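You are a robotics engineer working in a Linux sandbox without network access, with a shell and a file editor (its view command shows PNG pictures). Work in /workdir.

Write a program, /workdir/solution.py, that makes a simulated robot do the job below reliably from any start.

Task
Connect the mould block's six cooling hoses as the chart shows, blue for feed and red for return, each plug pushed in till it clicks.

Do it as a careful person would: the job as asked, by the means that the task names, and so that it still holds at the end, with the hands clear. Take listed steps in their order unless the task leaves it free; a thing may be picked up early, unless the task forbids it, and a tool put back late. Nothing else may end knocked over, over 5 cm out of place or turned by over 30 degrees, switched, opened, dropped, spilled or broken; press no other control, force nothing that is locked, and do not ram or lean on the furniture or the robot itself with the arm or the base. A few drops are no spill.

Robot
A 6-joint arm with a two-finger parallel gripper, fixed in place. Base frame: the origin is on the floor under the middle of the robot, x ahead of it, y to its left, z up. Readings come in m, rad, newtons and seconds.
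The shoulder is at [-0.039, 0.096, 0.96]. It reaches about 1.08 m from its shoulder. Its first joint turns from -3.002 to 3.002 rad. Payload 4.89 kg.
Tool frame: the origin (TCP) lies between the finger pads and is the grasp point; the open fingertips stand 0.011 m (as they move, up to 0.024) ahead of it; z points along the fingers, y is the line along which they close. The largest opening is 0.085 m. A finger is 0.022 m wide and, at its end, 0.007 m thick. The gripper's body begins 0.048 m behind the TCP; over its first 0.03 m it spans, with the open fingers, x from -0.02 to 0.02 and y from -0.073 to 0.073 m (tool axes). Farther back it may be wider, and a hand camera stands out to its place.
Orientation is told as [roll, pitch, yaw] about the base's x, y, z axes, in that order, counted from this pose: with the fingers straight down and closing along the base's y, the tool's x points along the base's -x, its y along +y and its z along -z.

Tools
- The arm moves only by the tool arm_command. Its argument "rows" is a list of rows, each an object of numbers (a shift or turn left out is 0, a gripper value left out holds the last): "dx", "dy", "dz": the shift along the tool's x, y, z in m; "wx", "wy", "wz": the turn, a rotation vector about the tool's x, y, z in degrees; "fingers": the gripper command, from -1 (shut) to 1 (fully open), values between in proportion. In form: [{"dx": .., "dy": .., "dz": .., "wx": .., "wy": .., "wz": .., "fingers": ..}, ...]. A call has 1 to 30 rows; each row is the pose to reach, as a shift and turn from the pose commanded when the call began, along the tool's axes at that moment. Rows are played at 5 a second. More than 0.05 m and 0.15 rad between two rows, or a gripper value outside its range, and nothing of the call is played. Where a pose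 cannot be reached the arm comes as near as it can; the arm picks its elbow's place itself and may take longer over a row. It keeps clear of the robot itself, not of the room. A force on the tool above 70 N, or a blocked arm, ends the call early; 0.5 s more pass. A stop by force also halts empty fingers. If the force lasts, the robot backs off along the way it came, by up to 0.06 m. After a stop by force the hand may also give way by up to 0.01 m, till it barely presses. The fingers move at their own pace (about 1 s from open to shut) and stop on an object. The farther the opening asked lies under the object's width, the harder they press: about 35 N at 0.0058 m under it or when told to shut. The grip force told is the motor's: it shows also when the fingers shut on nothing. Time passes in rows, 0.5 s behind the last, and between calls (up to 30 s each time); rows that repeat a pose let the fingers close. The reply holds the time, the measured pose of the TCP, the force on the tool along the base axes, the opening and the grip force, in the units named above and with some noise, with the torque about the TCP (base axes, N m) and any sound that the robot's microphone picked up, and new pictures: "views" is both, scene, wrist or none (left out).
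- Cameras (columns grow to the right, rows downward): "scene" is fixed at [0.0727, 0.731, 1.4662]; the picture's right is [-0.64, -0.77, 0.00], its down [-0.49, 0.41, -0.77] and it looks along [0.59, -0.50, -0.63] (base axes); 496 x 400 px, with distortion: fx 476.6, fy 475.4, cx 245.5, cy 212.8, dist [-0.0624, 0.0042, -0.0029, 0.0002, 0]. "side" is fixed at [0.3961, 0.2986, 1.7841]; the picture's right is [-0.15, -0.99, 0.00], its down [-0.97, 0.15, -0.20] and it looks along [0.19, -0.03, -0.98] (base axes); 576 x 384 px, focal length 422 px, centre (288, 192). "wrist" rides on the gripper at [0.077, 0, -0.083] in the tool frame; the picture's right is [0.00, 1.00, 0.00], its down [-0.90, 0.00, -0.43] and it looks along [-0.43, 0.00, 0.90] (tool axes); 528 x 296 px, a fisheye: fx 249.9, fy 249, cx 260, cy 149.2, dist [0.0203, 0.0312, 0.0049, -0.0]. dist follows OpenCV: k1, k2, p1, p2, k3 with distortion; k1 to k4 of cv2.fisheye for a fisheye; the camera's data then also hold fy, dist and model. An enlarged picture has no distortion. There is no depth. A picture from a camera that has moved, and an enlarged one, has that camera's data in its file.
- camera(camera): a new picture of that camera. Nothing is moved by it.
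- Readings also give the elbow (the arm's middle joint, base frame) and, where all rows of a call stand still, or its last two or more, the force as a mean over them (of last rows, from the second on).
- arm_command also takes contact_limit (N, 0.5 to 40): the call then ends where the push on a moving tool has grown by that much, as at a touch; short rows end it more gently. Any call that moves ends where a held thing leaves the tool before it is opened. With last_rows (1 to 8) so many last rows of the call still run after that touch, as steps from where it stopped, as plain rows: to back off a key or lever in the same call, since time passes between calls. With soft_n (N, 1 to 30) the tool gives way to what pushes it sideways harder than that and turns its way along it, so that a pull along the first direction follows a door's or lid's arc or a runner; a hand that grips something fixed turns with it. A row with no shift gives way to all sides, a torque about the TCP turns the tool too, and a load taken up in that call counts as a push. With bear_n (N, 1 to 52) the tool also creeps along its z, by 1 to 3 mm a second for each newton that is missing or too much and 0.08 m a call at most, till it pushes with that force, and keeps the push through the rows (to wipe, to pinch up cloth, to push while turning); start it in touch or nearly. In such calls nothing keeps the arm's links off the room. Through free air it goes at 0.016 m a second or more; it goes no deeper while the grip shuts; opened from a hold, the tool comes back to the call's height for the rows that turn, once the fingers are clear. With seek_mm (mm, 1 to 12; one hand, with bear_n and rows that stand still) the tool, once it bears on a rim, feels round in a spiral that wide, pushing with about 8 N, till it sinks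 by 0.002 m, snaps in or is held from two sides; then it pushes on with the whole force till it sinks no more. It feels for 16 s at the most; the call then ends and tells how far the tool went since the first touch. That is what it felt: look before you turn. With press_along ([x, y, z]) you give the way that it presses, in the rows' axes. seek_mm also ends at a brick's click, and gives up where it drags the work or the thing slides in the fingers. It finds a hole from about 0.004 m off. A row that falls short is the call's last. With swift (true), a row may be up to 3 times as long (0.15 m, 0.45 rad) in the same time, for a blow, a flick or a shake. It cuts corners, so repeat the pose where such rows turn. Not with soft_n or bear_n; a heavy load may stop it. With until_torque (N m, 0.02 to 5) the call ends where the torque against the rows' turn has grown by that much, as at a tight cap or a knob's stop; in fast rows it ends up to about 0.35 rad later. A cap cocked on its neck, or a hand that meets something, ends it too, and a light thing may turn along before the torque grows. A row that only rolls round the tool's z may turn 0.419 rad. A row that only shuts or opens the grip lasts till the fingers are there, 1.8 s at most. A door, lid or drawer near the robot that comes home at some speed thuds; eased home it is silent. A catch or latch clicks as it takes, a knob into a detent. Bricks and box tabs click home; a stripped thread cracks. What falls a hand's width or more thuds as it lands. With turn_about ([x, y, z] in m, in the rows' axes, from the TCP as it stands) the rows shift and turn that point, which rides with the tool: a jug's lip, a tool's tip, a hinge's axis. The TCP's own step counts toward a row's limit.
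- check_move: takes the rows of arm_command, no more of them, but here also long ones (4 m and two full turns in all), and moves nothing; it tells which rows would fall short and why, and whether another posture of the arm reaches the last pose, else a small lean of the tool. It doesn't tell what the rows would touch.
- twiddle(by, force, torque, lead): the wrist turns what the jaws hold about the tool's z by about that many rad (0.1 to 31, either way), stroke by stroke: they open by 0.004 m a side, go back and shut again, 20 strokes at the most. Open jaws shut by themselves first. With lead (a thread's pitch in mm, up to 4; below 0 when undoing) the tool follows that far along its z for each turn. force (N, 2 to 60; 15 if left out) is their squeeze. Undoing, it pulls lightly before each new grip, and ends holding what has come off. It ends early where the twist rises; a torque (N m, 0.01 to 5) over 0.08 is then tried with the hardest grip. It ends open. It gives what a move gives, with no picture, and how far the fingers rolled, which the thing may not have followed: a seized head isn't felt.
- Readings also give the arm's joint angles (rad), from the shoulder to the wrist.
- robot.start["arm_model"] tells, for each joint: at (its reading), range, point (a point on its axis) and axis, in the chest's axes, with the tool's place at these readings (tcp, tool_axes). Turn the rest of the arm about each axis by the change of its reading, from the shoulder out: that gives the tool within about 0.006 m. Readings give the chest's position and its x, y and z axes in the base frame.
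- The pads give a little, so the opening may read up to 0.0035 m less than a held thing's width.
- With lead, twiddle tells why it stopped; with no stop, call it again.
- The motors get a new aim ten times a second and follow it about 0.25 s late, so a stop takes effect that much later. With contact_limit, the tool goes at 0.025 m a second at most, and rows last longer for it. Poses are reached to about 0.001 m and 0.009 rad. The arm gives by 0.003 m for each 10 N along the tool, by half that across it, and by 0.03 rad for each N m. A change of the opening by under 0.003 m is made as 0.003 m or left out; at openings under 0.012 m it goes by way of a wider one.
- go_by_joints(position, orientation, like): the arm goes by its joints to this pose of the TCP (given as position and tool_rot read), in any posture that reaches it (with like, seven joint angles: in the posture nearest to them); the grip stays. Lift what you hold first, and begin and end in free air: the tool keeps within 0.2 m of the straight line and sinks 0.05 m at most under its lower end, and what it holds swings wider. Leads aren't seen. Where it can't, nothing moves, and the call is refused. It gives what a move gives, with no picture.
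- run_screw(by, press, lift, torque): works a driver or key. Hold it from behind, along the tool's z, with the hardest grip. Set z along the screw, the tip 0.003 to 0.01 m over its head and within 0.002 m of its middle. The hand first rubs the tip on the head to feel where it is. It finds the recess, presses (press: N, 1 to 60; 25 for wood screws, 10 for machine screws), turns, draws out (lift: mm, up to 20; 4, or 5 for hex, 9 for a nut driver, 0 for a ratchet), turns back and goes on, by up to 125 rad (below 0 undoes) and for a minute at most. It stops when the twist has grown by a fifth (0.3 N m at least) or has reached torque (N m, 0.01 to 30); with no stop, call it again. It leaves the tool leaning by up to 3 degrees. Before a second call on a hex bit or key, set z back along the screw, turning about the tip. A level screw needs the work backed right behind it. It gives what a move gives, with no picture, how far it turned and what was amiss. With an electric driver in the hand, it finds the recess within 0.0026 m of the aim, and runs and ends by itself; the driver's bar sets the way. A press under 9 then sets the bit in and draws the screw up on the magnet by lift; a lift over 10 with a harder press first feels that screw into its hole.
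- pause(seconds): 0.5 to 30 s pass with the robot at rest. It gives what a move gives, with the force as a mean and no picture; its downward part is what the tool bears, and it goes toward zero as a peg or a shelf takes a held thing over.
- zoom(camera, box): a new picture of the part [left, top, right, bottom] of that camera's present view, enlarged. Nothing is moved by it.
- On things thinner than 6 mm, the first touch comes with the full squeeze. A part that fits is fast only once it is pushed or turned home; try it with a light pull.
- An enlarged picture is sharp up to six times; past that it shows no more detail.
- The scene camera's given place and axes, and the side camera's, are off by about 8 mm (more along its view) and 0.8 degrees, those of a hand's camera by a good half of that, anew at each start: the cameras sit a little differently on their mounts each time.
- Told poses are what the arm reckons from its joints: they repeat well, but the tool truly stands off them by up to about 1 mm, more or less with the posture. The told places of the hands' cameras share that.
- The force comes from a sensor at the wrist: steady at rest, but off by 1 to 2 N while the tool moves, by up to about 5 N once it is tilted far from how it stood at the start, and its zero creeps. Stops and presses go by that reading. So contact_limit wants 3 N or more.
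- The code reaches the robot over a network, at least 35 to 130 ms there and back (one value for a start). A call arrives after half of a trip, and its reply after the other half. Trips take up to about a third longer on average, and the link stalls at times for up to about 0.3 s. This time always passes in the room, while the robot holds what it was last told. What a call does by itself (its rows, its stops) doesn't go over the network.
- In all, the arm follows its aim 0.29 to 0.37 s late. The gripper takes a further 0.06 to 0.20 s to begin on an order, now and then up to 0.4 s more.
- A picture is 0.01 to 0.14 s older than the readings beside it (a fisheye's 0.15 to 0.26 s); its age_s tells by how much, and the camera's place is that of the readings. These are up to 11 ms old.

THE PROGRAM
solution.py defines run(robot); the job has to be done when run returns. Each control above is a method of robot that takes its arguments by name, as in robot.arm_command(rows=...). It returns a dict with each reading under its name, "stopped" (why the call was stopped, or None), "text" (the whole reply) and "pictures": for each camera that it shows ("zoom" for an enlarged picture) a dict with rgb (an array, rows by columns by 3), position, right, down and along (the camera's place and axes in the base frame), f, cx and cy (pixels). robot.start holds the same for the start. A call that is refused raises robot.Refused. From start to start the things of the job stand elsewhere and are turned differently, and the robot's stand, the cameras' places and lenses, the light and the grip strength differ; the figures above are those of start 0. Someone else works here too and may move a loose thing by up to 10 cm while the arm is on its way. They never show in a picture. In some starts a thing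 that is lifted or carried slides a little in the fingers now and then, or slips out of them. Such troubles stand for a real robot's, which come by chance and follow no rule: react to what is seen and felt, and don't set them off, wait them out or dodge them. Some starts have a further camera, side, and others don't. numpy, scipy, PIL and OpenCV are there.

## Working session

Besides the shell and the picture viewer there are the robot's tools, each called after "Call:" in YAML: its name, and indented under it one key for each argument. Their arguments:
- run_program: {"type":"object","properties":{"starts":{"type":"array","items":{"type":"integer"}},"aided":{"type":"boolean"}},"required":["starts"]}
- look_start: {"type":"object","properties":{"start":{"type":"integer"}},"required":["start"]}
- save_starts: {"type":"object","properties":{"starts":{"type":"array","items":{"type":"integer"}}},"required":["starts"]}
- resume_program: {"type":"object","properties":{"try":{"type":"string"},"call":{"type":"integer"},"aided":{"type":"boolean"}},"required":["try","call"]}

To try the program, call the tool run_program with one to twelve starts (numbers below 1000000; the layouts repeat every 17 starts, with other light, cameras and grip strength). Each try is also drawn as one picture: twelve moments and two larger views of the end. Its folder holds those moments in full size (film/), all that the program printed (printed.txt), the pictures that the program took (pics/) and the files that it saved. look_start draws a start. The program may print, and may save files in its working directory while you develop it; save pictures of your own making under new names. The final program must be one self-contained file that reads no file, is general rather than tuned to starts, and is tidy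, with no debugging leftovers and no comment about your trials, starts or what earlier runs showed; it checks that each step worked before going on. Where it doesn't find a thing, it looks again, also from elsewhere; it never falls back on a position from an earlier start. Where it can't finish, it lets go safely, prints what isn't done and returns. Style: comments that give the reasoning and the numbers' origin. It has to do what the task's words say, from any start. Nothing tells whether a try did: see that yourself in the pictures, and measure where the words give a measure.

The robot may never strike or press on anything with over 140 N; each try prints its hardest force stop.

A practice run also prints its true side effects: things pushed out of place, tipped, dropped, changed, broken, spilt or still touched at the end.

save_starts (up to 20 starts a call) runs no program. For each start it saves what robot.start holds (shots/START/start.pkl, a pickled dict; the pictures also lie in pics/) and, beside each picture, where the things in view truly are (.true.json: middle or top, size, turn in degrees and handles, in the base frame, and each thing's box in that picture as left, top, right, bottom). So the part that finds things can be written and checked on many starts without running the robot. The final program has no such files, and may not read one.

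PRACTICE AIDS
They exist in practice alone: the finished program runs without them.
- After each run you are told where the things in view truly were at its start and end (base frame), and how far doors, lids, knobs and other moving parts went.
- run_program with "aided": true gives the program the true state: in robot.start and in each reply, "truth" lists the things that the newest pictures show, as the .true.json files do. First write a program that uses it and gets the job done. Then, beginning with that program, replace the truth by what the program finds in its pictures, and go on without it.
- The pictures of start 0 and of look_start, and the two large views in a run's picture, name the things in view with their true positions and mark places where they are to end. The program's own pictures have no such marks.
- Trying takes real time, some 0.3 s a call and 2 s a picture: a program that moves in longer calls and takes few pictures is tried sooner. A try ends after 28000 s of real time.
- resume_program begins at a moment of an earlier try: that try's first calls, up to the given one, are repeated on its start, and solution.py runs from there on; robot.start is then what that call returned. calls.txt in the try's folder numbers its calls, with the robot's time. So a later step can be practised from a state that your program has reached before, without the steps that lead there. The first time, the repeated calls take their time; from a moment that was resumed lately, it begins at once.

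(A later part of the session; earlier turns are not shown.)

```bash
cd /workdir; cat src/e_hand.py
```

```text
# ---------------------------------------------------------------- where to take hold

LEAN = 0.26                      # fingers leaning forward on a plug keep the hand's body off the faces
GRIP_ALONG = -0.004              # a little behind the sleeve's middle, so that the sleeve is home before they touch
TIP_GAP = 0.001                  # left under the finger tips
BITE = 0.0055                    # how far the tips reach past a plug's axis where the bench allows
MOST_TURN = 2.0                  # of the hand to either side; the last joint ends at about 2.2

# room is the hand's least clearance; cost counts the want of it, and other drawbacks, in metres too.
Hold = namedtuple("Hold", "cost room pose opening")


def hand_on(axis, lean):
    return hand(heading_of(axis), lean + math.asin(axis[2]))


def backed(pose, distance):
    return pose[0] - distance * pose[1][:, 2], pose[1]


def hand_boxes(opening):
    """The hand as boxes (low and high corners, tool frame), measured in the scene camera's pictures."""
    half, tip = opening / 2, tip_reach(opening)
    steps = [(0.011, 0.011, half + 0.008, 0.0), (0.011, 0.011, half + 0.013, 0.01),                  # fingers
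             (0.014, 0.014, half + 0.024, 0.037), (0.018, 0.018, half + 0.034, 0.047),               # knuckles
             (0.02, 0.02, 0.07, 0.072), (0.057, 0.045, 0.045, 0.1), (0.0, 0.108, 0.02, 0.095)]       # palm, body, camera
    return np.array([[(-front, -side, -0.3), (back, side, tip - up)] for front, back, side, up in steps])


def hand_room(rig, pose, opening, balls=np.zeros((0, 4))):
    """The least distance from the hand, and the space between its fingers, to the rig and to these balls."""
    boxes = hand_boxes(opening)
    inside = ((balls[:, :3] - pose[0]) @ pose[1])[:, None]
    out = np.maximum(boxes[:, 0] - inside, inside - boxes[:, 1])
    gaps = (np.linalg.norm(np.maximum(out, 0), axis=-1) + np.minimum(out.max(-1), 0)).min(1) - balls[:, 3]
    shares = np.array([(i, j, 1) for i in (0, 0.5, 1) for j in (0, 0.25, 0.5, 0.75, 1)])
    soles = boxes[:, None, 0] + shares * (boxes[:, 1] - boxes[:, 0])[:, None]
    return min(gaps.min(initial=1.0), rig.gap(pose[0] + soles @ pose[1].T).min())


def obstacles(rig, plugs):
    """Plugs and hoses as balls, each less what it gives way by: loose plugs roll aside, hoses in the air bend."""
    balls = [np.zeros((0, 4))]
    for plug in plugs:
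        balls.append(plug.balls() - [0, 0, 0, 0 if plug.socket else 0.002])
        give = np.clip(0.2 * (plug.hose[:, 2] - rig.bench - 0.015), 0, 0.004)
        balls.append(np.c_[plug.hose, HOSE_R - give])
    return np.vstack(balls)


def without(balls, course):
    """The balls near a stretch of hose or plug, but not those of that stretch itself."""
    apart = cdist(balls[:, :3], course).min(1)
    return balls[(apart > 0.003) & (apart < 0.15)]


def hold_at(arm, rig, point, axis, radius, lean, balls, slacks=((0.012, 0), (0.007, 0), (0.007, 0.0015), (0.007, -0.0015))):
    """The best opening for a round thing there; a finger may go close by it on the side that is tight."""
    axes, holds = hand_on(axis, lean), []
    for slack, aside in slacks:
        opening = 2 * radius + slack
        place = point - axes @ [0, arm.jaws_middle + aside, tip_reach(2 * radius) - BITE]
        lowest = place[2] + axes[2, 2] * tip_reach(2 * radius) - 0.011 * abs(axes[2, 0])
        raised = max(0.0, rig.bench + TIP_GAP - lowest)
        pose = place + raised * UP, axes
        room = min(hand_room(rig, pose, opening, balls), arm.spare(pose), arm.spare(backed(pose, 0.055)),
                   0.1 * (MOST_TURN - abs(heading_of(axis))), 0.1 * (0.9 - math.acos(-axes[2, 2])))
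        cost = max(0.004 - room, 0) + 0.05 * (0.012 - slack) + 0.3 * abs(aside) + max(raised - 0.003, 0)
        holds.append(Hold(cost, room, pose, opening))
    return min(holds, key=lambda hold: hold.cost)


def sleeve_hold(arm, rig, plugs, plug, socket):
    """The best way to take a plug by its sleeve, at a lean with which the arm then reaches the socket."""
    balls = without(obstacles(rig, plugs), np.vstack([plug.at(np.arange(-0.024, 0.03, 0.002)), plug.hose[:5]]))
    holds = []
    for lean in (LEAN, 0.12, 0.38):
        axes = hand_on(rig.inward[socket], lean)
        short = max(0.012 - arm.spare((rig.sockets[socket] - axes[:, 2] * 0.018, axes)), 0)
        for along in GRIP_ALONG + np.array([0, -0.004, -0.008, 0.003, 0.009, 0.014])[:3 if plug.socket else None]:
            hold = hold_at(arm, rig, plug.at(along), plug.axis, SLEEVE_R, lean, balls)
            # Held ahead of its middle, a plug needs a second grip to go home.
            awkward = 0.1 * abs(along - GRIP_ALONG) + 0.003 * (along > 0) + 0.005 * abs(lean - LEAN) + 0.3 * short
            holds.append(hold._replace(cost=hold.cost + awkward))
    return min(holds, key=lambda hold: hold.cost)


def room_at(arm, rig, centre, axis, balls):
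    """The room for the ordinary hold, if a plug lay there."""
    return hold_at(arm, rig, centre + GRIP_ALONG * axis, axis, SLEEVE_R, LEAN, balls, [(0.007, 0)]).room


def landing(arm, rig, plugs, name, side):
    """How far to one side (1: left) of a socket the hose's free plug had best come to lie, and the room there.

    The hose springs back to its U, so the plug slides up to the face, turning outward the further it is
    drawn aside. Friction keeps it up to 0.11 m away.
    """
    first = Plug("", rig.sockets[name] - SLEEVE_HALF * rig.inward[name], rig.inward[name])
    first.socket, first.hose = name, first.at(np.arange(-0.08, FERRULE_END, STEP))
    balls = obstacles(rig, plugs + [first])
    spreads = np.arange(0.035, 0.121, 0.005)
    foot = rig.sockets[name] + (SLEEVE_R - SOCKET_HEIGHT) * UP
    rooms = [room_at(arm, rig, foot + side * spread * rig.left - (0.03 + 1.2 * max(spread - 0.09, 0)) * rig.ahead,
                     level(rig.heading + side * 9 * (spread - 0.048)), balls) for spread in spreads]
    likely = np.convolve(np.minimum(rooms, 0.012), [0.15, 0.2, 0.3, 0.2, 0.15], "valid")       # it lands 10 mm off or so
    best = (likely - 0.02 * abs(spreads[2:-2] - 0.075)).argmax()
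    return side * spreads[2 + best], likely[best]


def bends_left(plug):
    """Whether the hose, seen from behind the plug, comes round on its left."""
    steps = np.diff(plug.hose, axis=0)
    return np.cross(steps[:-1], steps[1:])[:, 2].sum() < 0


def weighed_down(plug, plugs):
    """How many other loose hoses lie across this one."""
    count = 0
    for other in plugs:
        if other not in (plug, plug.mate) and not other.socket:
            apart = cdist(plug.hose[:, :2], other.hose[:, :2])
            mine, theirs = np.nonzero(apart < HOSE_R)
            count += len(mine) > 0 and np.mean(other.hose[theirs, 2] - plug.hose[mine, 2]) > 0
    return count / 2                         # each was met from both of its plugs


def on_bench(rig, points):
    """Whether these points are well within the part of the bench that the hoses are laid out on."""
    out, along = (rig.middle - points) @ rig.ahead, (points - rig.middle) @ rig.left
    return bool(np.all((out < 0.26) & (abs(along) < 0.3) & (rig.gap(points) > 0.008)))


def hose_shift(arm, rig, plugs, plug, avoid):
    """For a plug that can't be got at: a hold on its hose, and where to draw that so that the plug lies free."""
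    everything, holds = obstacles(rig, plugs), []
    for k in range(5, min(36, len(plug.hose) - 3)):
        axis = unit(plug.hose[k - 3] - plug.hose[k + 3])
        axis = unit(axis * [1, 1, 0]) * (1 if axis @ rig.ahead > 0 else -1)
        hold = hold_at(arm, rig, plug.hose[k], axis, HOSE_R, 0.05, without(everything, plug.hose[k - 5:k + 6]), [(0.012, 0)])
        steep = abs(plug.hose[k - 2, 2] - plug.hose[k + 2, 2])
        holds.append((hold.cost + 0.02 * k * STEP + 0.1 * steep + avoid(plug.hose[k]), k, hold))
    _, k, hold = min(holds, key=lambda entry: entry[0])
    if hold.room < -0.001:
        return None
    grasp, moved = plug.hose[k], np.vstack([plug.at(np.arange(-0.024, 0.03, 0.004)), plug.hose[:k + 8]])
    balls = everything[cdist(everything[:, :3], moved).min(1) > 0.003]
    shifts = []
    for ahead, aside, turn in itertools.product(np.arange(-0.09, 0.07, 0.03), np.arange(-0.09, 0.1, 0.03), (0, -0.5, 0.5, -1.1, 1.1)):
        spin, goal = Rotation.from_rotvec(turn * UP).as_matrix(), grasp + ahead * rig.ahead + aside * rig.left
        centre, pose = goal + spin @ (plug.centre - grasp), (goal + spin @ (hold.pose[0] - grasp), spin @ hold.pose[1])
        centre[2] = rig.bench + SLEEVE_R
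        travel = np.linalg.norm(centre - plug.centre)
        tethered = plug.mate and plug.mate.socket
        taut = tethered and np.linalg.norm(goal - plug.hose[-1]) > 0.85 * (len(plug.hose) - k) * STEP
        if travel > 0.025 and not taut and on_bench(rig, goal + (moved - grasp) @ spin.T):
            halfway = (pose[0] + hold.pose[0]) / 2, pose[1]
            way = min(arm.spare(pose), *(hand_room(rig, backed(p, 0.008), hold.opening, balls) for p in (halfway, pose)))
            room = room_at(arm, rig, centre, level(plug.heading + turn), balls)
            shifts.append((max(0.012 - room, 0) + max(0.002 - way, 0) + 0.03 * travel + 0.003 * abs(turn), pose))
    note('shift', k, round(hold.room * 1000, 1), len(shifts), [(round(c * 1000, 1), p[0] - hold.pose[0], round(heading_of(-p[1][:, 0]) - heading_of(-hold.pose[1][:, 0]), 2)) for c, p in sorted(shifts, key=lambda e: e[0])[:1]])  #D
    return (grasp, hold, min(shifts, key=lambda entry: entry[0])[1]) if shifts else None


# ---------------------------------------------------------------- a plug in the fingers

class Grip:
    """How a plug sits in the fingers: its middle and axis in the tool frame."""

    def __init__(self, plug, pose):
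        self.colour = plug.colour
        self.centre, self.axis = (plug.centre - pose[0]) @ pose[1], plug.axis @ pose[1]

    @property
    def lean(self):
        return math.atan2(self.axis[2], -self.axis[0])

    def plug(self, pose):
        return Plug(self.colour, pose[0] + pose[1] @ self.centre, pose[1] @ self.axis)

    def pose(self, centre, axis):
        """The hand's pose that puts the plug there."""
        axes = hand_on(axis, self.lean)
        return centre - axes @ self.centre, axes

    def measured(self, view, pose):
        """The grip as the picture shows it, or None if no plug is seen there. The pads keep it centred and square."""
        def poses(x):
            axes = np.stack([-np.cos(x[:, 3]), x[:, 4], np.sin(x[:, 3])], -1)
            return pose[0] + x[:, :3] @ pose[1].T, unit(axes) @ pose[1].T

        def score(x, pixels):
            colours = colour_match([view], self.colour, *poses(x), nose=0) if pixels > 2 else 0
            return edge_match([view], *poses(x), pixels, HELD_OUTLINE) + 0.3 * colours

        fits = []
        for spread in (0.7, 1.5, 3.0):       # the wider searches find a plug that has slid
            x = np.array([self.centre[0], 0, self.centre[2], self.lean, 0])
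            for pixels, scale in ((5, spread), (2.5, 0.4), (1.5, 0.2)):
                steps = np.array([0.002, 0.0007, 0.002, 0.06, 0.01]) * [scale, min(scale, 1), scale, scale, min(scale, 1)]
                x = climb(lambda x: score(x, pixels), x, steps, rounds=10, count=320)
            fits.append((score(x[None], 1.5)[0], x))
        match, x = max(fits, key=lambda fit: fit[0])
        centres, axes = poses(x[None])
        note('held', x, round(match, 2), np.round([f[0] for f in fits], 2))  #D
        return Grip(Plug(self.colour, centres[0], axes[0]), pose) if match > 0.3 else None


def seen_mouth(rig, view, name):
    """A socket's mouth as a close picture shows it: where a circle of its bore is darker within than without."""
    across = np.array([left_of(rig.inward[name]), UP])
    turns = np.linspace(0, 2 * math.pi, 48, endpoint=False)
    circle = np.c_[np.cos(turns), np.sin(turns)] @ across
    light = np.log(cv2.GaussianBlur(view.rgb.min(2).astype(np.float32), (0, 0), 0.8) + 8)
    shifts = np.mgrid[-0.005:0.005:0.00015, -0.005:0.005:0.00015].reshape(2, -1).T @ across
    inner, outer = (sample(light, view.project(rig.sockets[name] + shifts[:, None] + (BORE / 2 + k * 0.0003) * circle))
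                    for k in (-1, 1))
    match = np.clip(outer - inner, -1, 1).mean(1)
    note('mouth', name, shifts[match.argmax()] * 1000, round(match.max(), 2))  #D
    return rig.sockets[name] + shifts[match.argmax()] if match.max() > 0.3 else None
```

```bash
cd /workdir; cat src/f_fitter.py src/g_job.py
```

```text
# ---------------------------------------------------------------- handling

STAND_OFF = 0.02                 # nose to face for the last picture, in which the mouth still shows over the nose
DEPTH = NOSE_TIP - SLEEVE_HALF   # of the nose in a socket, when the sleeve meets the face
HANG = 0.29                      # a plug this high over the bench has its hose hanging clear of the others
HANGS_ASIDE = 0.04               # and the other plug this far to the side
OVER = 0.10                      # a plug this high passes over those that are in
SNAG = 12                        # N; a hose weighs under 1 N, and 11 N draw a plug out of its socket
HARDEST_PUSH = 33                # N; the catch takes about 21 N, 3 mm before home


class Mishap(Exception):
    """A step didn't work: look again, and go on from what is seen."""


class Fitter:
    """Takes, carries and inserts plugs."""

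    def __init__(self, arm, rig):
        self.arm, self.rig = arm, rig
        self.grip = None
        self.grips = 0                       # how often the hand has gone down among the hoses

    def move(self, *poses, **options):
        if not self.arm.go(*poses, **options):
            raise Mishap(self.arm.reading["stopped"])

    def hover(self, hold):
        """Bring the open fingers over a hold, coming down along their own line."""
        self.grips += 1
        self.move(backed(hold.pose, 0.12), opening=hold.opening)
        self.move(backed(hold.pose, 0.07))
        self.move(backed(hold.pose, 0.055), contact_limit=6, hold=3)

    def close_on(self, hold, width):
        """Feel down to the hold, or to the bench under it, and shut the fingers on something of this width."""
        arm = self.arm
        self.move(backed(hold.pose, 0.055), opening=hold.opening)
        on_the_bench = hold.pose[0][2] + tip_reach(hold.opening) * hold.pose[1][2, 2] < self.rig.bench + 0.006
        arm.go(backed(hold.pose, -0.0035 if on_the_bench else -0.001), contact_limit=6, stride=0.004)
        early = (hold.pose[0] - arm.pose[0]) @ hold.pose[1][:, 2]
        note('descent', bool(arm.reading["stopped"]), round(early * 1000, 1), arm.force)  #D
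        if early > 0.002:
            raise Mishap("something is in the fingers' way")
        self.move(backed((arm.pose[0], arm.aim[1]), TIP_GAP), hold=1)
        self.move(opening=0, hold=3)
        if abs(arm.width - width) > 0.002:
            raise Mishap("the fingers didn't shut on it")

    def take(self, views, plugs, plug, socket):
        """Take a plug by its sleeve, after a close look that shows it is still there."""
        arm, rig = self.arm, self.rig
        hold = sleeve_hold(arm, rig, plugs, plug, socket)
        self.hover(hold)
        close = arm.picture(NEAR_BOX)
        seen = plug if plug.socket else fit_plug(views + [close] * 2, plug, rig.bench, 0.001)
        match = colour_match([close], plug.colour, seen.centre[None], seen.axis[None])[0]
        note('refit', (seen.centre - plug.centre) * 1000, round(seen.heading - plug.heading, 3), round(seen.dip, 2), round(match, 2))  #D
        if match < 0.35:
            raise Mishap("the plug isn't where it was seen")
        plug.centre, plug.axis = seen.centre, seen.axis
        hold = sleeve_hold(arm, rig, plugs, plug, socket)
        note('hold', round(hold.cost * 1000, 1), round(hold.room * 1000, 1), round(hold.opening, 4), Grip(plug, hold.pose).centre, round(Grip(plug, hold.pose).lean, 2))  #D
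        self.close_on(hold, 2 * SLEEVE_R)
        self.grip = Grip(plug, arm.pose)

    def aloft(self, point, height, axis):
        """The pose with the plug at this height over a point, drawn toward the robot as far as the arm needs."""
        centre = np.r_[point[:2], self.rig.bench + height]
        while self.arm.spare(self.grip.pose(centre, axis)) < 0.008:
            centre = centre - 0.005 * level(heading_of(centre - self.arm.base))
        return self.grip.pose(centre, axis)

    def lift(self, height):
        plug = self.grip.plug(self.arm.aim)
        self.move(backed(self.arm.aim, 0.045), self.aloft(plug.centre, height, level(plug.heading)), stride=0.005, contact_limit=SNAG)

    def before(self, name):
        return self.rig.sockets[name] - (STAND_OFF + NOSE_TIP) * self.rig.inward[name]

    def carry_hose(self, name, spread):
        """Carry a whole hose to a socket, setting its other plug down spread metres to the left on the way."""
        inward, goal = self.rig.inward[name], self.before(name)
        beyond = goal + (spread - math.copysign(HANGS_ASIDE, spread)) * self.rig.left
        self.lift(HANG)
        self.move(self.aloft(beyond, HANG, inward), stride=0.025, hold=3)
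        self.move(self.aloft(beyond, 0.2, inward), self.aloft((goal + beyond) / 2, OVER + 0.02, inward),
                  self.aloft(goal, OVER, inward), stride=0.015)

    def carry_end(self, name):
        """Carry the free end of a hose whose other plug is in."""
        self.lift(OVER)
        self.move(self.aloft(self.before(name), OVER, self.rig.inward[name]), stride=0.005, contact_limit=SNAG)

    def measure_grip(self):
        """Plugs may slide in the fingers, so see how this one sits now."""
        view = self.arm.picture(HELD_BOX)
        grip = self.grip.measured(view, self.arm.pose)
        if grip is None:
            raise Mishap("the plug isn't seen in the fingers")
        self.grip, self.arm.jaws_middle = grip, grip.centre[1]
        return view

    def at_depth(self, name, mouth, depth):
        inward = self.rig.inward[name]
        return self.grip.pose(mouth + (depth - NOSE_TIP) * inward, inward)

    def insert(self, name):
        """Line the nose up with the mouth, both seen in one picture so that the camera's errors cancel, and go in."""
        arm, rig, inward = self.arm, self.rig, self.rig.inward[name]
        for _ in range(3):
            self.move(self.grip.pose(self.before(name), inward), stride=0.005, hold=3, contact_limit=SNAG)
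            mouth = seen_mouth(rig, self.measure_grip(), name)
            if mouth is None:
                mouth = rig.sockets[name]
            pose = self.at_depth(name, mouth, 0.009)
            if hand_room(rig, pose, arm.width) < 0 or arm.spare(pose) < 0.005:
                raise Mishap("the plug sits too askew in the fingers")
            self.move(self.at_depth(name, mouth, -0.012), self.at_depth(name, mouth, -0.005), stride=0.006, hold=2)
            free = arm.force
            # The first 4 mm go in without force; against the face they would take 10 N and more.
            self.move(self.at_depth(name, mouth, 0.0045), stride=0.003, hold=2)
            note('entry', arm.force - free)  #D
            if (free - arm.force) @ inward < 7:
                return self.push_home(name, mouth, free)
        raise Mishap("the plug doesn't go in")

    def push_home(self, name, mouth, free):
        """Push in small steps till the catch is heard. True if the plug is home."""
        arm, inward = self.arm, self.rig.inward[name]
        reach = DEPTH + hand_room(self.rig, self.at_depth(name, mouth, DEPTH), arm.width)
        if reach < DEPTH - 0.0005:           # the fingers would meet the face first: leave the rest to a second grip
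            self.move(self.at_depth(name, mouth, reach), stride=0.003, hold=2)
            clicked = False
        else:
            for depth in np.arange(DEPTH + 0.003, DEPTH + 0.02, 0.0025):     # the arm gives by 8 mm at the catch
                self.move(self.at_depth(name, mouth, depth), stride=0.003, hold=2)
                note('push', round(depth, 4), arm.force - free, round(1000 * (self.grip.plug(arm.pose).at(NOSE_TIP) - mouth) @ inward, 1), arm.sounds)  #D
                clicked = "snap" in arm.sounds or "click" in arm.sounds
                if clicked or (free - arm.force) @ inward > HARDEST_PUSH - 5:
                    break
        self.move((arm.pose[0] + 0.0005 * inward, arm.aim[1]), stride=0.004, hold=0 if clicked else 3)
        if not clicked:
            self.measure_grip()
            clicked = (self.grip.plug(arm.pose).at(NOSE_TIP) - mouth) @ inward > DEPTH - 0.001
        self.let_go()
        return clicked

    def push_again(self, name):
        """Push a plug that was taken in its socket; it may have sagged there, so level it first."""
        self.move(hold=2)
        free = self.arm.force
        self.measure_grip()
        plug, inward = self.grip.plug(self.arm.pose), self.rig.inward[name]
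        depth = (plug.at(NOSE_TIP) - self.rig.sockets[name]) @ inward
        mouth = plug.at(NOSE_TIP - depth)
        self.move(self.at_depth(name, mouth, depth), stride=0.003)
        return self.push_home(name, mouth, free)

    def draw_out(self, name):
        self.move(self.arm.shifted(-(DEPTH + STAND_OFF) * self.rig.inward[name]), stride=0.004, contact_limit=30)

    def lay_down(self, plugs):
        """Put the held plug on the bench, at the nearest place where it can be taken up again."""
        arm, rig = self.arm, self.rig
        here, balls = self.grip.plug(arm.aim).centre, obstacles(rig, plugs)
        foot = here + ((rig.middle - here) @ rig.ahead) * rig.ahead + (rig.bench + SLEEVE_R + 0.002 - here[2]) * UP
        spots = [foot + aside * rig.left - out * rig.ahead for aside in np.arange(-0.1, 0.11, 0.02) for out in (0.05, 0.07, 0.09)]
        spot = max(spots, key=lambda spot: min(room_at(arm, rig, spot, rig.ahead, balls), 0.01) - 0.03 * np.linalg.norm(spot - here)
                   - (not on_bench(rig, spot)))
        height = max(OVER, here[2] - rig.bench)
        for pose in (self.aloft(here, height, rig.ahead), self.aloft(spot, height, rig.ahead), self.grip.pose(spot, rig.ahead)):
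            arm.go(pose, stride=0.005, contact_limit=6)
        self.let_go()

    def shift_hose(self, hold, goal):
        self.hover(hold)
        self.close_on(hold, 2 * HOSE_R)
        self.move(backed(self.arm.aim, 0.008), backed(goal, 0.008), backed(goal, 0.002), stride=0.005, contact_limit=6)
        self.let_go()

    def let_go(self):
        arm, self.grip = self.arm, None
        if arm.width < 0.02:
            arm.go(opening=max(arm.width + 0.01, 0.018), hold=3)
        rise = max(0.0, self.rig.bench + 0.15 - arm.aim[0][2])
        arm.go(backed(arm.aim, min(rise, 0.03)), stride=0.015)
        arm.go(backed(arm.aim, max(rise - 0.03, 0)), stride=0.03)

    def recover(self, plugs):
        """After a mishap: leave a plug that is in a socket there, lay any other down, and lift the hand clear."""
        if self.grip and self.arm.width > SLEEVE_R and self.rig.gap(self.grip.plug(self.arm.pose).at(NOSE_TIP)) > -0.006:
            self.lay_down(plugs)
        else:
            self.let_go()


# ---------------------------------------------------------------- the job

STATIONS = [((-0.15, 0.25), (0.25, 0.0), (-0.05, -0.22)),        # (lean, roll) of three views from above
            ((0.15, 0.3), (-0.2, 0.0), (0.2, -0.3)),
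            ((0.35, 0.12), (-0.1, 0.1), (0.05, -0.35))]
FLUSH = 0.0013                   # a sleeve is seen to 0.7 mm; one that the catch hasn't taken stands 3 mm proud


class Job:
    """Looks, takes the one step that the picture calls for, and looks again, till the chart is met."""

    def __init__(self, arm, rig, links):
        self.arm, self.rig, self.fitter = arm, rig, Fitter(arm, rig)
        # Wide spans first: the narrow hoses can then be laid over them, with room left for their free plugs.
        self.links = sorted(links, key=lambda link: -round(math.dist(rig.sockets[link.left], rig.sockets[link.right]), 2))
        self.views, self.plugs = [], []
        self.clicked = []                    # the sockets whose plugs went home, in that order
        self.pushes = Counter()
        self.balked = []                     # places at which a hold has failed
        self.doubts = 0                      # looks in a row that didn't show what the next step needs

    def look(self, colour):
        """Look down on the hoses of one colour; in doubt from other sides, and then over more of the bench."""
        rig = self.rig
        middle = np.mean([rig.sockets[name] for link in self.links if link.colour == colour for name in link[1:]], 0)
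        target = middle - 0.03 * rig.ahead - SOCKET_HEIGHT * UP
        targets = [target] + [target + 0.22 * (-1) ** self.doubts * rig.left - 0.04 * rig.ahead] * (self.doubts > 1)
        self.views = [self.arm.look(target, 0.39, WIDE_BOX, rig.heading, lean, roll)
                      for target in targets for lean, roll in STATIONS[self.doubts % 3]]
        believed = [(plug.centre, plug.mate.centre) for plug in self.plugs if plug.mate and not (plug.socket and plug.mate.socket)]
        believed += [[rig.sockets[name] - SLEEVE_HALF * rig.inward[name] for name in link[1:]] for link in self.links]
        self.plugs = find_hoses(rig, self.views, believed)
        keep(self.views, self.plugs)  #D

    def avoid(self, place):
        return 0.01 * sum(np.linalg.norm(place - other) < 0.012 for other in self.balked)

    def take(self, plug, name):
        """Take the plug if there is room to; else draw its hose aside, for the next look. True if it is held."""
        hold = sleeve_hold(self.arm, self.rig, self.plugs, plug, name)
        if not plug.socket and hold.room - self.avoid(plug.centre) < 0:
            shift = hose_shift(self.arm, self.rig, self.plugs, plug, self.avoid)
            if shift:
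                self.balked.append(shift[0])
                self.fitter.shift_hose(*shift[1:])
                return False
        self.balked.append(plug.centre)
        self.fitter.take(self.views, self.plugs, plug, name)
        self.balked.pop()
        self.plugs = [other for other in self.plugs if other not in (plug, plug.mate) or other.socket and other is not plug]
        return True

    def record(self, name, home):
        note('HOME', name, home)  #D
        self.clicked = [other for other in self.clicked if other != name] + [name] * bool(home)

    def first_end(self, link, loose):
        """Choose the hose and the end to begin with, such that the hose keeps the U it has, and plug that in."""
        options = []
        for plug in loose:
            name, side = (link.right, 1) if bends_left(plug) else (link.left, -1)
            spread, room = landing(self.arm, self.rig, [p for p in self.plugs if p not in (plug, plug.mate)], name, side)
            hold = sleeve_hold(self.arm, self.rig, self.plugs, plug, name)
            cost = (hold.cost + 0.005 * (hold.room < 0) + min(max(0.004 - room, 0), 0.008) + self.avoid(plug.centre)
                    + 0.004 * weighed_down(plug, self.plugs) + 0.01 * np.linalg.norm(plug.centre - self.rig.sockets[name])
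                    + 0.005 * (plug.mate is None) + 0.03 * max(0.7 - plug.score, 0))
            options.append((cost, plug, name, spread))
            note('  option', name, plug.centre, 'cost', round(cost * 1000, 1), 'room', round(hold.room * 1000, 1), 'landing', round(spread, 3), round(room * 1000, 1), 'under', weighed_down(plug, self.plugs))  #D
        _, plug, name, spread = min(options, key=lambda option: option[0])
        note('FIRST', name, plug.centre, round(spread, 3))  #D
        if self.take(plug, name):
            self.fitter.carry_hose(name, spread)
            self.record(name, self.fitter.insert(name))

    def second_end(self, plug, name):
        note('SECOND', name, 'lies', (plug.centre - self.rig.sockets[plug.mate.socket]) @ np.array([self.rig.ahead, self.rig.left, UP]).T, round(plug.heading - self.rig.heading, 2), round(plug.dip, 2), round(plug.score, 2))  #D
        if self.take(plug, name):
            self.fitter.carry_end(name)
            self.record(name, self.fitter.insert(name))

    def push_in(self, plug):
        note('PUSH', plug.socket, round(plug.proud * 1000, 1))  #D
        self.pushes[plug.socket] += 1
        self.take(plug, plug.socket)
        self.record(plug.socket, self.fitter.push_again(plug.socket))

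    def unplug(self, plug):
        note('UNPLUG', plug.socket)  #D
        self.pushes[plug.socket] = 0
        self.take(plug, plug.socket)
        self.record(plug.socket, False)
        self.fitter.draw_out(plug.socket)
        self.fitter.lay_down(self.plugs)

    def next_step(self, link):
        """What the last look calls for on this hose: "done", "doubt", or a step to take and its arguments."""
        seated = {plug.socket: plug for plug in self.plugs if plug.socket}
        ends = [seated[name] for name in link[1:] if name in seated]
        for plug in ends:
            if plug.socket not in self.clicked or plug.proud > FLUSH:
                if self.pushes[plug.socket] < 3:
                    return self.push_in, plug
                if plug.socket not in self.clicked:
                    return self.unplug, plug
        if any(name in self.clicked and name not in seated for name in link[1:]) and self.doubts < 1:
            return "doubt"
        if len(ends) == 2:
            if ends[0].mate is ends[1] or (self.doubts > 1 and not (ends[0].mate and ends[1].mate)):
                return "done"
            return "doubt" if self.doubts < 3 else (self.unplug, max(ends, key=lambda plug: self.clicked.index(plug.socket)))
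        if ends:
            mate = ends[0].mate
            if mate and not mate.socket and (mate.score > 0.4 or self.doubts):
                return self.second_end, mate, link.right if ends[0].socket == link.left else link.left
            return "doubt" if self.doubts < 5 else (self.unplug, ends[0])
        loose = [plug for plug in self.plugs if plug.colour == link.colour and not plug.socket
                 and (not plug.mate.socket if plug.mate else self.doubts and plug.score > 0.6)]
        return (self.first_end, link, loose) if loose else "doubt"

    def connect(self, colour, tries):
        """Work on the hoses of one colour till a look shows them all right. Gives those that aren't."""
        self.doubts = 0
        while True:
            self.look(colour)
            steps = {link: self.next_step(link) for link in self.links if link.colour == colour}
            undone = [link for link, step in steps.items() if step != "done"]
            link = next((link for link in undone if tries[link] < 14), None)
            if link is None:
                return undone
            tries[link] += 1
            if steps[link] == "doubt":
                note('DOUBT', link)  #D
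                self.doubts += 1
                continue
            self.doubts = 0
            try:
                steps[link][0](*steps[link][1:])
            except Mishap as mishap:
                note('MISHAP', mishap)  #D
                self.fitter.recover(self.plugs)

    def finish(self):
        """Work on one colour can disturb the other, so the last look at each comes after all handling."""
        tries, undone, quiet = Counter(), {}, 0
        for colour in itertools.cycle(("blue", "red")):
            grips = self.fitter.grips
            undone[colour] = self.connect(colour, tries)
            quiet = quiet + 1 if grips == self.fitter.grips else 1
            if quiet == 2:
                return undone["blue"] + undone["red"]


def run(robot):
    arm = Arm(robot)
    try:
        rig, views = survey(arm)
        keep_rig(rig, arm)  #D
        undone = Job(arm, rig, read_chart(arm, rig, views)).finish()
    except Failed as reason:
        print(f"No hose was connected: {reason}.")
        return
    for link in undone:
        print(f"Not done: the {link.colour} hose from {link.left} to {link.right}.")
    if not undone:
        print("All six hoses are connected as the chart shows.")
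```

```bash
cd /workdir; cat src/c_rig.py; cat dev/lib.py dev/rec.py dev/build.py dev/sum.py dev/show.py
```

```text
# ---------------------------------------------------------------- block, manifolds and sockets

def manifold_pairs(view):
    """Likely places of the (feed, return) manifolds: thick blue and red patches ROW_SPAN apart."""
    z = BENCH_GUESS + 0.7 * PART_HEIGHT
    found = {}
    for colour in ("blue", "red"):
        mask = cv2.morphologyEx((view.tint(colour) > 0.6).astype(np.uint8), cv2.MORPH_CLOSE, disc(2))
        count, labels, stats, _ = cv2.connectedComponentsWithStats(cv2.morphologyEx(mask, cv2.MORPH_OPEN, disc(6)))
        found[colour] = []
        for i in range(1, count):
            uv = np.argwhere(labels == i)[:, ::-1].mean(0)
            if view.rays(uv)[2] < -0.1:
                place = view.on_level(uv, z)
                area = stats[i, cv2.CC_STAT_AREA] / view.pixels_per_metre(place) ** 2
                if 0.002 < area < 0.025 and np.linalg.norm(place[:2]) < 1.1:
                    found[colour].append(place)
    pairs = []
    for feed, back in itertools.product(found["blue"], found["red"]):
        ahead = left_of(back - feed)         # the feed is on the left, seen from the front
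        miss = abs(np.linalg.norm(back - feed) - ROW_SPAN)
        distance = ahead @ (feed + back) / 2
        if miss < 0.06 and ahead[0] > 0.7:   # the chart has such patches too, but stands behind
            pairs.append((miss + 0.5 * distance, feed, back))
    return [pair[1:] for pair in sorted(pairs, key=lambda pair: pair[0])]


def dark_spots(view):
    """Centres and long diameters (pixels) of filled dark ellipses: the mouths of empty sockets."""
    value = view.rgb.max(2)
    dark = value < 0.62 * cv2.medianBlur(value, min(int(0.1 * view.f), 200) | 1).astype(np.float32)
    count, labels, stats, _ = cv2.connectedComponentsWithStats(dark.astype(np.uint8))
    spots = []
    for i in np.nonzero((stats[:, cv2.CC_STAT_AREA] > 25) & (stats[:, cv2.CC_STAT_AREA] < 3000))[0]:
        uv = np.argwhere(labels == i)[:, ::-1]
        short, long = 4 * np.sqrt(np.maximum(np.linalg.eigvalsh(np.cov(uv.T)), 1e-6))
        if len(uv) > 0.95 * math.pi * short * long / 4 and short > 0.35 * long and view.shows(uv, 1).all():
            spots.append([*uv.mean(0), long])
    return np.array(spots).reshape(-1, 3)


def socket_row(view, part):
    """The part's sockets from left to right, if the view shows them all; their spacing gives the range."""
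    names, colour = PARTS[part][:2]
    spots = dark_spots(view)
    spots = spots[view.rays(spots[:, :2])[:, 2] < -0.15]
    places = view.on_level(spots[:, :2], BENCH_GUESS + SOCKET_HEIGHT)
    best = (0.003, None)
    for first, last in itertools.permutations(range(len(spots)), 2):
        span = places[last] - places[first]
        scale = PITCH * (len(names) - 1) / np.linalg.norm(span)
        if not 0.6 < scale < 1.6 or left_of(span) @ view.axes[2] < 0.2:
            continue
        misses, picked = cKDTree(places).query(np.linspace(places[first], places[last], len(names)))
        row = view.origin + (places[picked] - view.origin) * scale
        bores = spots[picked, 2] / view.pixels_per_metre(row)
        beside = view.project(row + 0.3 * PITCH * unit(span))
        tints = {c: np.median(sample(view.tint(c), beside)) for c in ("blue", "red")}
        seen = max(tints, key=tints.get) if max(tints.values()) > 0.6 else "grey"
        if seen == colour and np.all(abs(bores / BORE - 1) < 0.4) and misses.max() < best[0]:
            best = (misses.max(), row)
    return best[1]


class Rig:
    """Block and manifolds: where each socket is and which way it leads in."""

    def __init__(self, middles, headings):
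        self.middles, self.headings = dict(zip(PARTS, middles)), dict(zip(PARTS, headings))
        self.sockets, self.inward = {}, {}
        for part, (names, *_) in PARTS.items():
            inward = level(self.headings[part])
            for k, name in enumerate(names):
                self.sockets[name] = self.middles[part] + left_of(inward) * PITCH * ((len(names) - 1) / 2 - k)
                self.inward[name] = inward
        self.middle = self.middles["block"]
        self.bench = self.middle[2] - SOCKET_HEIGHT
        self.ahead = left_of(self.middles["return"] - self.middles["feed"])
        self.left = left_of(self.ahead)
        self.heading = heading_of(self.ahead)

    def corners(self, part):
        half, depth = PARTS[part][2:]
        inward = level(self.headings[part])
        foot = self.middles[part] - SOCKET_HEIGHT * UP
        return np.array([foot + i * half * left_of(inward) + j * depth * inward + k * PART_HEIGHT * UP
                         for i, j, k in itertools.product((-1, 1), (0, 1), (0, 1))])

    def gap(self, points):
        """Distance of points from the nearest of the three parts."""
        gaps = []
        for part, (_, _, half, depth) in PARTS.items():
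            inward = level(self.headings[part])
            centre = self.middles[part] + inward * depth / 2 + (PART_HEIGHT / 2 - SOCKET_HEIGHT) * UP
            out = abs((points - centre) @ np.array([inward, left_of(inward), UP]).T) - [depth / 2, half, PART_HEIGHT / 2]
            gaps.append(np.linalg.norm(np.maximum(out, 0), axis=-1) + np.minimum(out.max(-1), 0))
        return np.min(gaps, axis=0)


def adjust(pictures, rows):
    """Fit the parts' places and the hand camera's mounting error to the sockets in all pictures."""
    def rig_of(x):
        return Rig([np.r_[x[7 + 3 * i:9 + 3 * i], x[6]] for i in range(3)], x[9::3])

    x = np.r_[np.zeros(6), np.mean([row[:, 2].mean() for row in rows]),
              np.concatenate([[*row.mean(0)[:2], heading_of(left_of(row[-1] - row[0]))] for row in rows])]
    spots = [dark_spots(View(picture))[:, :2] for picture in pictures]
    for reach in (0.011, 0.003):             # a socket's label is 20 mm over it
        sockets = np.array(list(rig_of(x).sockets.values()))
        matches = []
        for picture, seen in zip(pictures, spots):
            if len(seen):
                view = View(picture, x[:6])
                misses, nearest = cKDTree(seen).query(view.project(sockets))
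                good = misses < reach * view.pixels_per_metre(sockets)
                matches.append((picture, good, seen[nearest[good]]))

        def errors(x):
            sockets = np.array(list(rig_of(x).sockets.values()))
            pixels = [(View(picture, x[:6]).project(sockets[good]) - uv).ravel() for picture, good, uv in matches]
            # In units of their spread: 0.4 px, and the told 4 mm and 0.008 rad of the mount.
            return np.concatenate([np.concatenate(pixels) / 0.4, x[:3] / 0.004, x[3:6] / 0.008])

        fit = least_squares(errors, x, loss="soft_l1", x_scale=0.001)
        x = fit.x
    if sum(good.sum() for _, good, _ in matches) < 24 or np.median(abs(fit.fun)) > 2:
        raise Failed("the sockets don't fit together in the pictures")
    return rig_of(x), x[:6]


def rough_places(arm):
    """Guesses at the manifolds' places: from the fixed cameras, then from a sweep with the hand's."""
    pictures = arm.robot.start["pictures"]
    for name in pictures:
        yield from manifold_pairs(View(pictures[name]))[:1]
    for heading in (0.0, 0.5, -0.5, 1.0, -1.0):
        target = 0.95 * level(heading) + BENCH_GUESS * UP
        yield from manifold_pairs(arm.look(target, 0.7, WIDE_BOX, heading, 0.45))[:2]


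def survey(arm):
    """Find the twelve sockets. The views differ in turn, lean and roll, which also calibrates the camera."""
    from_both_sides = [(-0.4, 0.55, 0.0, 0.27), (0.4, 0.55, 0.0, 0.27)]
    rolled = [(0.0, 0.3, -0.6, 0.29), (0.0, 0.85, 0.0, 0.27), (0.0, 0.3, 0.6, 0.29)]
    further = [(0.0, 0.5, 0.0, 0.36), (0.2, 0.35, 0.0, 0.32)]
    for feed, back in rough_places(arm):
        ahead = left_of(back - feed)
        pictures, rows = [], []
        for part, share in zip(PARTS, (0.0, 0.5, 1.0)):
            target = feed + share * (back - feed) - 0.02 * ahead - 0.01 * UP
            stations = rolled if part == "block" else from_both_sides
            found = []
            for k, (turn, lean, roll, distance) in enumerate(stations + further):
                if k >= len(stations) and found:
                    break
                view = arm.look(target, distance, FACE_BOX, heading_of(ahead) + turn, lean, spin=roll)
                pictures.append(view.picture)
                row = socket_row(view, part)
                if row is not None:
                    found.append(row)
                    target = row.mean(0)
            if not found:
                break
            rows.append(np.mean(found, axis=0))
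        else:
            rig, arm.trim = adjust(pictures, rows)
            return rig, [View(picture, arm.trim) for picture in pictures]
    raise Failed("the block and its manifolds weren't found")


# ---------------------------------------------------------------- the chart

def glyphs(ink):
    """Cut a line of text (ink 0 to 1) into its letters and digits, at one size; hyphens drop out."""
    lines = np.nonzero((ink > 0.5).any(1))[0]
    if len(lines) < 8:
        return []
    ink = ink[lines[0]:lines[-1] + 1]
    height = np.linspace(0, 1, len(ink))
    inked = (ink[(height < 0.42) | (height > 0.82)] > 0.5).any(0)       # a hyphen lies between
    cuts = [cut for cut, in ndimage.find_objects(ndimage.label(inked)[0]) if cut.stop - cut.start > 0.25 * len(ink)]
    shapes = [cv2.GaussianBlur(cv2.resize(ink[:, cut], (20, 24), interpolation=cv2.INTER_AREA), (0, 0), 1) for cut in cuts]
    return [unit((shape - shape.mean()).ravel()) for shape in shapes]


def socket_label(rig, views, name):
    """The letter or digit printed over a socket, from the views that face it best."""
    middle = rig.sockets[name] + 0.023 * UP
    for view in sorted(views, key=lambda v: -unit(middle - v.origin) @ (v.axes[2] + 0.5 * rig.inward[name])):
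        if view.shows(view.project(middle), 25):
            green = view.rgb[..., 1].astype(np.float32)
            patch = view.flat(green, middle, -left_of(rig.inward[name]), -UP, (0.032, 0.03), 0.0005)
            contrast = abs(patch - np.median(patch))
            found = glyphs(np.clip(contrast / (np.percentile(contrast, 93) + 1), 0, 1))
            if len(found) == 1:
                return found[0]
    raise Failed("a socket's label couldn't be read")


def chart_links(rig, view, labels):
    """Read the chart's line of pairs ("1-B"), matching its signs to the labels on the parts."""
    def flat(image):                         # the chart stands behind the block and leans back by about 25 degrees
        return view.flat(image, rig.middle + 0.14 * rig.ahead + 0.10 * UP, -rig.left, -unit(UP + 0.5 * rig.ahead),
                         (0.6, 0.3), 0.0005)

    light = flat(view.rgb.min(2).astype(np.float32))
    paper = cv2.morphologyEx(light, cv2.MORPH_CLOSE, np.ones((21, 21), np.uint8))
    dark = 1 - light / (paper + 1)
    dark /= np.maximum(cv2.dilate(dark, np.ones((31, 31), np.uint8)), 0.4)
    ink = {c: dark * cv2.dilate(np.uint8(flat(view.tint(c)) > 0.15), disc(4)) for c in ("blue", "red")}
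    _, _, stats, _ = cv2.connectedComponentsWithStats((np.maximum(*ink.values()) > 0.5).astype(np.uint8))
    x, y, w, h, area = stats[1:].T.astype(float)
    signs = np.c_[x + w / 2, y + h / 2, h][(h > 20) & (h < 70) & (w > 0.4 * h) & (w < 2.6 * h) & (area > 0.25 * w * h)]
    line = signs[:0]
    for a, b in itertools.combinations(signs, 2):
        if abs(b[0] - a[0]) > 5 * abs(b[1] - a[1]):
            off = signs[:, 1] - a[1] - (signs[:, 0] - a[0]) * (b[1] - a[1]) / (b[0] - a[0])
            line = max(line, signs[(abs(off) < 0.2 * a[2]) & (abs(signs[:, 2] / a[2] - 1) < 0.2)], key=len)
    if len(line) < 6:
        return None
    columns = np.arange(line[:, 0].min() - 1.3 * line[0, 2], line[:, 0].max() + 1.3 * line[0, 2])
    middles, heights = (np.polyval(np.polyfit(line[:, 0], line[:, k], 1), columns) for k in (1, 2))
    rows = middles + np.linspace(-0.62, 0.62, 50)[:, None] * heights
    colours = {name: colour for names, colour, *_ in PARTS.values() for name in names}
    best = (0.7, None)                       # right signs match by 0.85 and more
    for slant in np.linspace(-0.15, 0.15, 7):
        strip = np.stack([columns + slant * (rows - middles), rows], -1)
        read = [(colour, shape) for colour in ink for shape in glyphs(sample(ink[colour], strip))]
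        if len(read) == len(labels):
            likeness = np.array([[shape @ label for label in labels.values()] for _, shape in read])
            which, names = linear_sum_assignment(likeness, maximize=True)
            links = [Link(read[k][0], *(list(labels)[n] for n in sorted(names[k:k + 2]))) for k in range(0, len(read), 2)]
            sensible = all({colours[link.left], colours[link.right]} == {link.colour, "grey"} for link in links)
            if sensible and likeness[which, names].min() > best[0]:
                best = (likeness[which, names].min(), links)
    note('chart', best[0])  #D
    return best[1]


def read_chart(arm, rig, views):
    labels = {name: socket_label(rig, views, name) for name in rig.sockets}
    for side, distance, lean in ((0.0, 0.38, 0.75), (0.04, 0.44, 0.7), (-0.04, 0.36, 0.6), (0.0, 0.5, 0.6)):
        target = rig.middle + 0.14 * rig.ahead + 0.11 * UP + side * rig.left
        links = chart_links(rig, arm.look(target, distance, FACE_BOX, rig.heading, lean), labels)
        if links:
            return links
    raise Failed("the chart couldn't be read")
import glob,pickle,sys,time
sys.path.insert(0,'/workdir/dev')
from grid import grid
for _p in sorted(glob.glob('/workdir/src/*.py')): exec(compile(open(_p).read(),_p,'exec'))
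np.set_printoptions(precision=4,suppress=True,linewidth=220)
def load(run,decode=True):
    out=[]
    f=open(glob.glob(f'/workdir/runs/{run}/log.pkl')[0],'rb')
    while True:
        try: n,name,args,o=pickle.load(f)
        except (EOFError,pickle.UnpicklingError): break
        if decode:
            for P in o.get('pictures',{}).values(): P['rgb']=cv2.imdecode(P['rgb'],1)
        out.append((n,name,args,o))
    return out
def zooms(L): return [(n,o['pictures']['zoom']) for n,name,a,o in L if name=='zoom']
def bgr(v): return np.ascontiguousarray(v.rgb[:,:,::-1])
def rig_of_run(run):
    m,h,t=pickle.load(open(glob.glob(f'/workdir/runs/{run}/rig.pkl')[0],'rb')); return Rig(m,h),t
def draw(view,plugs,scale=1.5,extra=(),shape=None):
    im=cv2.resize(bgr(view),None,fx=scale,fy=scale,interpolation=cv2.INTER_CUBIC)
    P=lambda X:np.int32(((view.project(X)+0.5)*scale-0.5)*16)
    cols=[(0,255,255),(255,255,0),(255,0,255),(255,255,255),(0,160,255),(0,255,0)]*3; k=0; done=set()
    for p in plugs:
        if id(p) not in done:
            cv2.polylines(im,[P(p.hose)],False,cols[k] if p.mate else (0,0,0),1,cv2.LINE_AA,4); k+=1; done.add(id(p.mate))
        for uv in on_plug(view,p.centre[None],p.axis[None],(OUTLINES[1] if shape is None else shape)[:,0])[0]:
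            cv2.circle(im,tuple(np.int32(((uv+0.5)*scale-0.5)*16)),8,(0,255,255) if p.socket is None else (0,255,0),-1,cv2.LINE_AA,4)
    for X in extra: cv2.circle(im,tuple(P(X)),40,(255,255,255),1,cv2.LINE_AA,4)
    return im

def note(*a): print(*a) if VERBOSE else 0
def keep(*a): pass
def looks(run):
    out=[]; f=open(glob.glob(f'/workdir/runs/{run}/looks.pkl')[0],'rb')
    while True:
        try: n,k,D=pickle.load(f)
        except EOFError: return out
        ps=[Plug(d['colour'],d['centre'],d['axis'],d['score']) for d in D]
        for p,d in zip(ps,D): p.socket,p.hose,p.mate=d['socket'],d['hose'],None if d['mate'] is None else ps[d['mate']]
        out.append((n,k,ps))

def views_before(L,n,k,trim):
    out=[]; last=None
    for m,name,a,o in L:
        if m>=n: break
        if name=='zoom':
            pose=(np.array(last['position']),Rotation.from_euler('xyz',last['tool_rot']).as_matrix()@FINGERS_DOWN)
            out.append((o['pictures']['zoom'],pose,last['width']))
        elif 'position' in o: last=o
    return [mask_fingers(View(P,trim),pose,w) for P,pose,w in out[-k:]]
def summary(plugs):
    nm=lambda p:'?' if p is None else (p.socket or 'o')
    return ' '.join(p.colour[0]+nm(p)+nm(p.mate) for p in plugs if p.mate not in plugs or plugs.index(p)<plugs.index(p.mate))


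import pickle as _pk, time as _tm
np.set_printoptions(precision=4, suppress=True, linewidth=220)
class _Rec:
    def __init__(s, robot):
        s._r = robot; s.start = robot.start; s.Refused = robot.Refused; s.n = 0
        s._f = open('log.pkl', 'wb'); s._put('start', {}, robot.start)
    def _put(s, name, args, o):
        o = dict(o)
        if 'pictures' in o:
            o['pictures'] = {k: dict(P, rgb=cv2.imencode('.png', np.asarray(P['rgb']))[1]) for k, P in o['pictures'].items()}
        _pk.dump((s.n, name, args, o), s._f); s._f.flush(); s.n += 1
    def __getattr__(s, name):
        def call(**kw):
            o = getattr(s._r, name)(**kw)
            s._put(name, kw, o)
            if name == 'arm_command' and (o['stopped'] or 'heard' in o['text']):
                note(f"    t={o['t']} F={o.get('mean force') or o['ft_force']} w={o['width']}", o['stopped'] or '', *[l for l in o['text'].splitlines() if l.startswith('heard')])
            return o
        return call
_run = run
def run(robot):
    global REC
    REC = _Rec(robot)
    _run(REC)
_notes = open('notes.txt', 'w')
def note(*a):
    print(f'[{REC.n}]', *a, file=_notes, flush=True)
def keep_rig(rig, arm):
    _pk.dump((list(rig.middles.values()), list(rig.headings.values()), arm.trim), open('rig.pkl', 'wb'))
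_looks = open('looks.pkl', 'wb')
def keep(views, plugs):
    _pk.dump((REC.n, len(views), [dict(colour=p.colour, centre=p.centre, axis=p.axis, score=p.score, socket=p.socket, hose=p.hose,
              mate=plugs.index(p.mate) if p.mate in plugs else None) for p in plugs]), _looks); _looks.flush()
    nm = lambda p: '?' if p is None else p.socket or 'o'
    note('LOOK', *[p.colour[0] + nm(p) + nm(p.mate) for p in plugs if p.mate not in plugs or plugs.index(p) < plugs.index(p.mate)])
"""python3 dev/build.py [main.py|-] [--final]: join the parts into solution.py"""
import sys,glob
parts=sorted(glob.glob('/workdir/src/*.py'))
s=''.join(open(p).read() for p in parts)
args=[a for a in sys.argv[1:] if not a.startswith('--')]
if '--final' in sys.argv:
    s=''.join(l for l in s.splitlines(True) if not l.rstrip().endswith('#D'))
else:
    for a in args: s+='\n\n'+open(a).read()
    s+=open('/workdir/dev/rec.py').read()
compile(s,'solution.py','exec')
open('/workdir/solution.py','w').write(s); print(len(s.splitlines()),'lines')
"""sum.py run-prefix : short account of runs"""
import sys,glob,re
for d in sorted(glob.glob(f'/workdir/runs/{sys.argv[1]}*'),key=lambda d:int(d.split('start')[1])):
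    out=[]
    for l in open(d+'/notes.txt'):
        n=l.split(']')[0][1:]; w=l.split('] ',1)[1].split()
        if not w: continue
        if w[0]=='FIRST': out.append(f'{w[1]}({float(w[-1])*1000:.0f})')
        elif w[0]=='SECOND':
            v=[float(x) for x in re.findall(r'-?\d+\.\d*',l.split('lies')[1])]; out.append(f'{w[1]}<{v[1]*1000:.0f},{-v[0]*1000:.0f}>')
        elif w[0]=='HOME' and w[2]!='True': out.append('NOCLICK')
        elif w[0]=='MISHAP': out.append(f'MISHAP@{n}[{" ".join(w[1:])[:38]}]')
        elif w[0] in('PUSH','UNPLUG'): out.append(f'{w[0]}@{n}:'+'/'.join(w[1:]))
        elif w[0] in('DOUBT','shift'): out.append(f'{w[0].upper()}@{n}')
        elif w[0]=='entry' and abs(float(re.findall(r'-?\d+\.\d*',l)[0]))>5: out.append(f'BLOCKED@{n}')
        elif 'heard' in l and w[0]!='push' and not l.rstrip().endswith('heard: snap'): out.append(f'@{n}:'+l.split('heard')[1].strip(': \n'))
    print(d.split('/')[-1],' '.join(out),'|',open(d+'/printed.txt').read().strip()[-40:].replace('\n',' '))
"""show.py run:call[:view] ... : overlay of the look that ended at that call, or the plain picture of that call"""
exec(open('/workdir/dev/lib.py').read())
import functools
ims=[]; scale=1.3; cols=2
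LL=functools.lru_cache(None)(load)
for a in sys.argv[1:]:
    if a.startswith('x'): scale=float(a[1:]); continue
    if a.startswith('c'): cols=int(a[1:]); continue
    run,n,*k=a.split(':'); n=int(n); rig,trim=rig_of_run(run); Z=[(m,P) for m,P in zooms(LL(run)) if m<n]
    lk=[l for l in looks(run) if l[0]==n]
    v=View(Z[-1-(int(k[0]) if k else (1 if lk else 0))][1],trim)
    im=draw(v,lk[0][2] if lk else [],scale)
    ims.append(im)
grid(ims,'view/g.png',cols)
```

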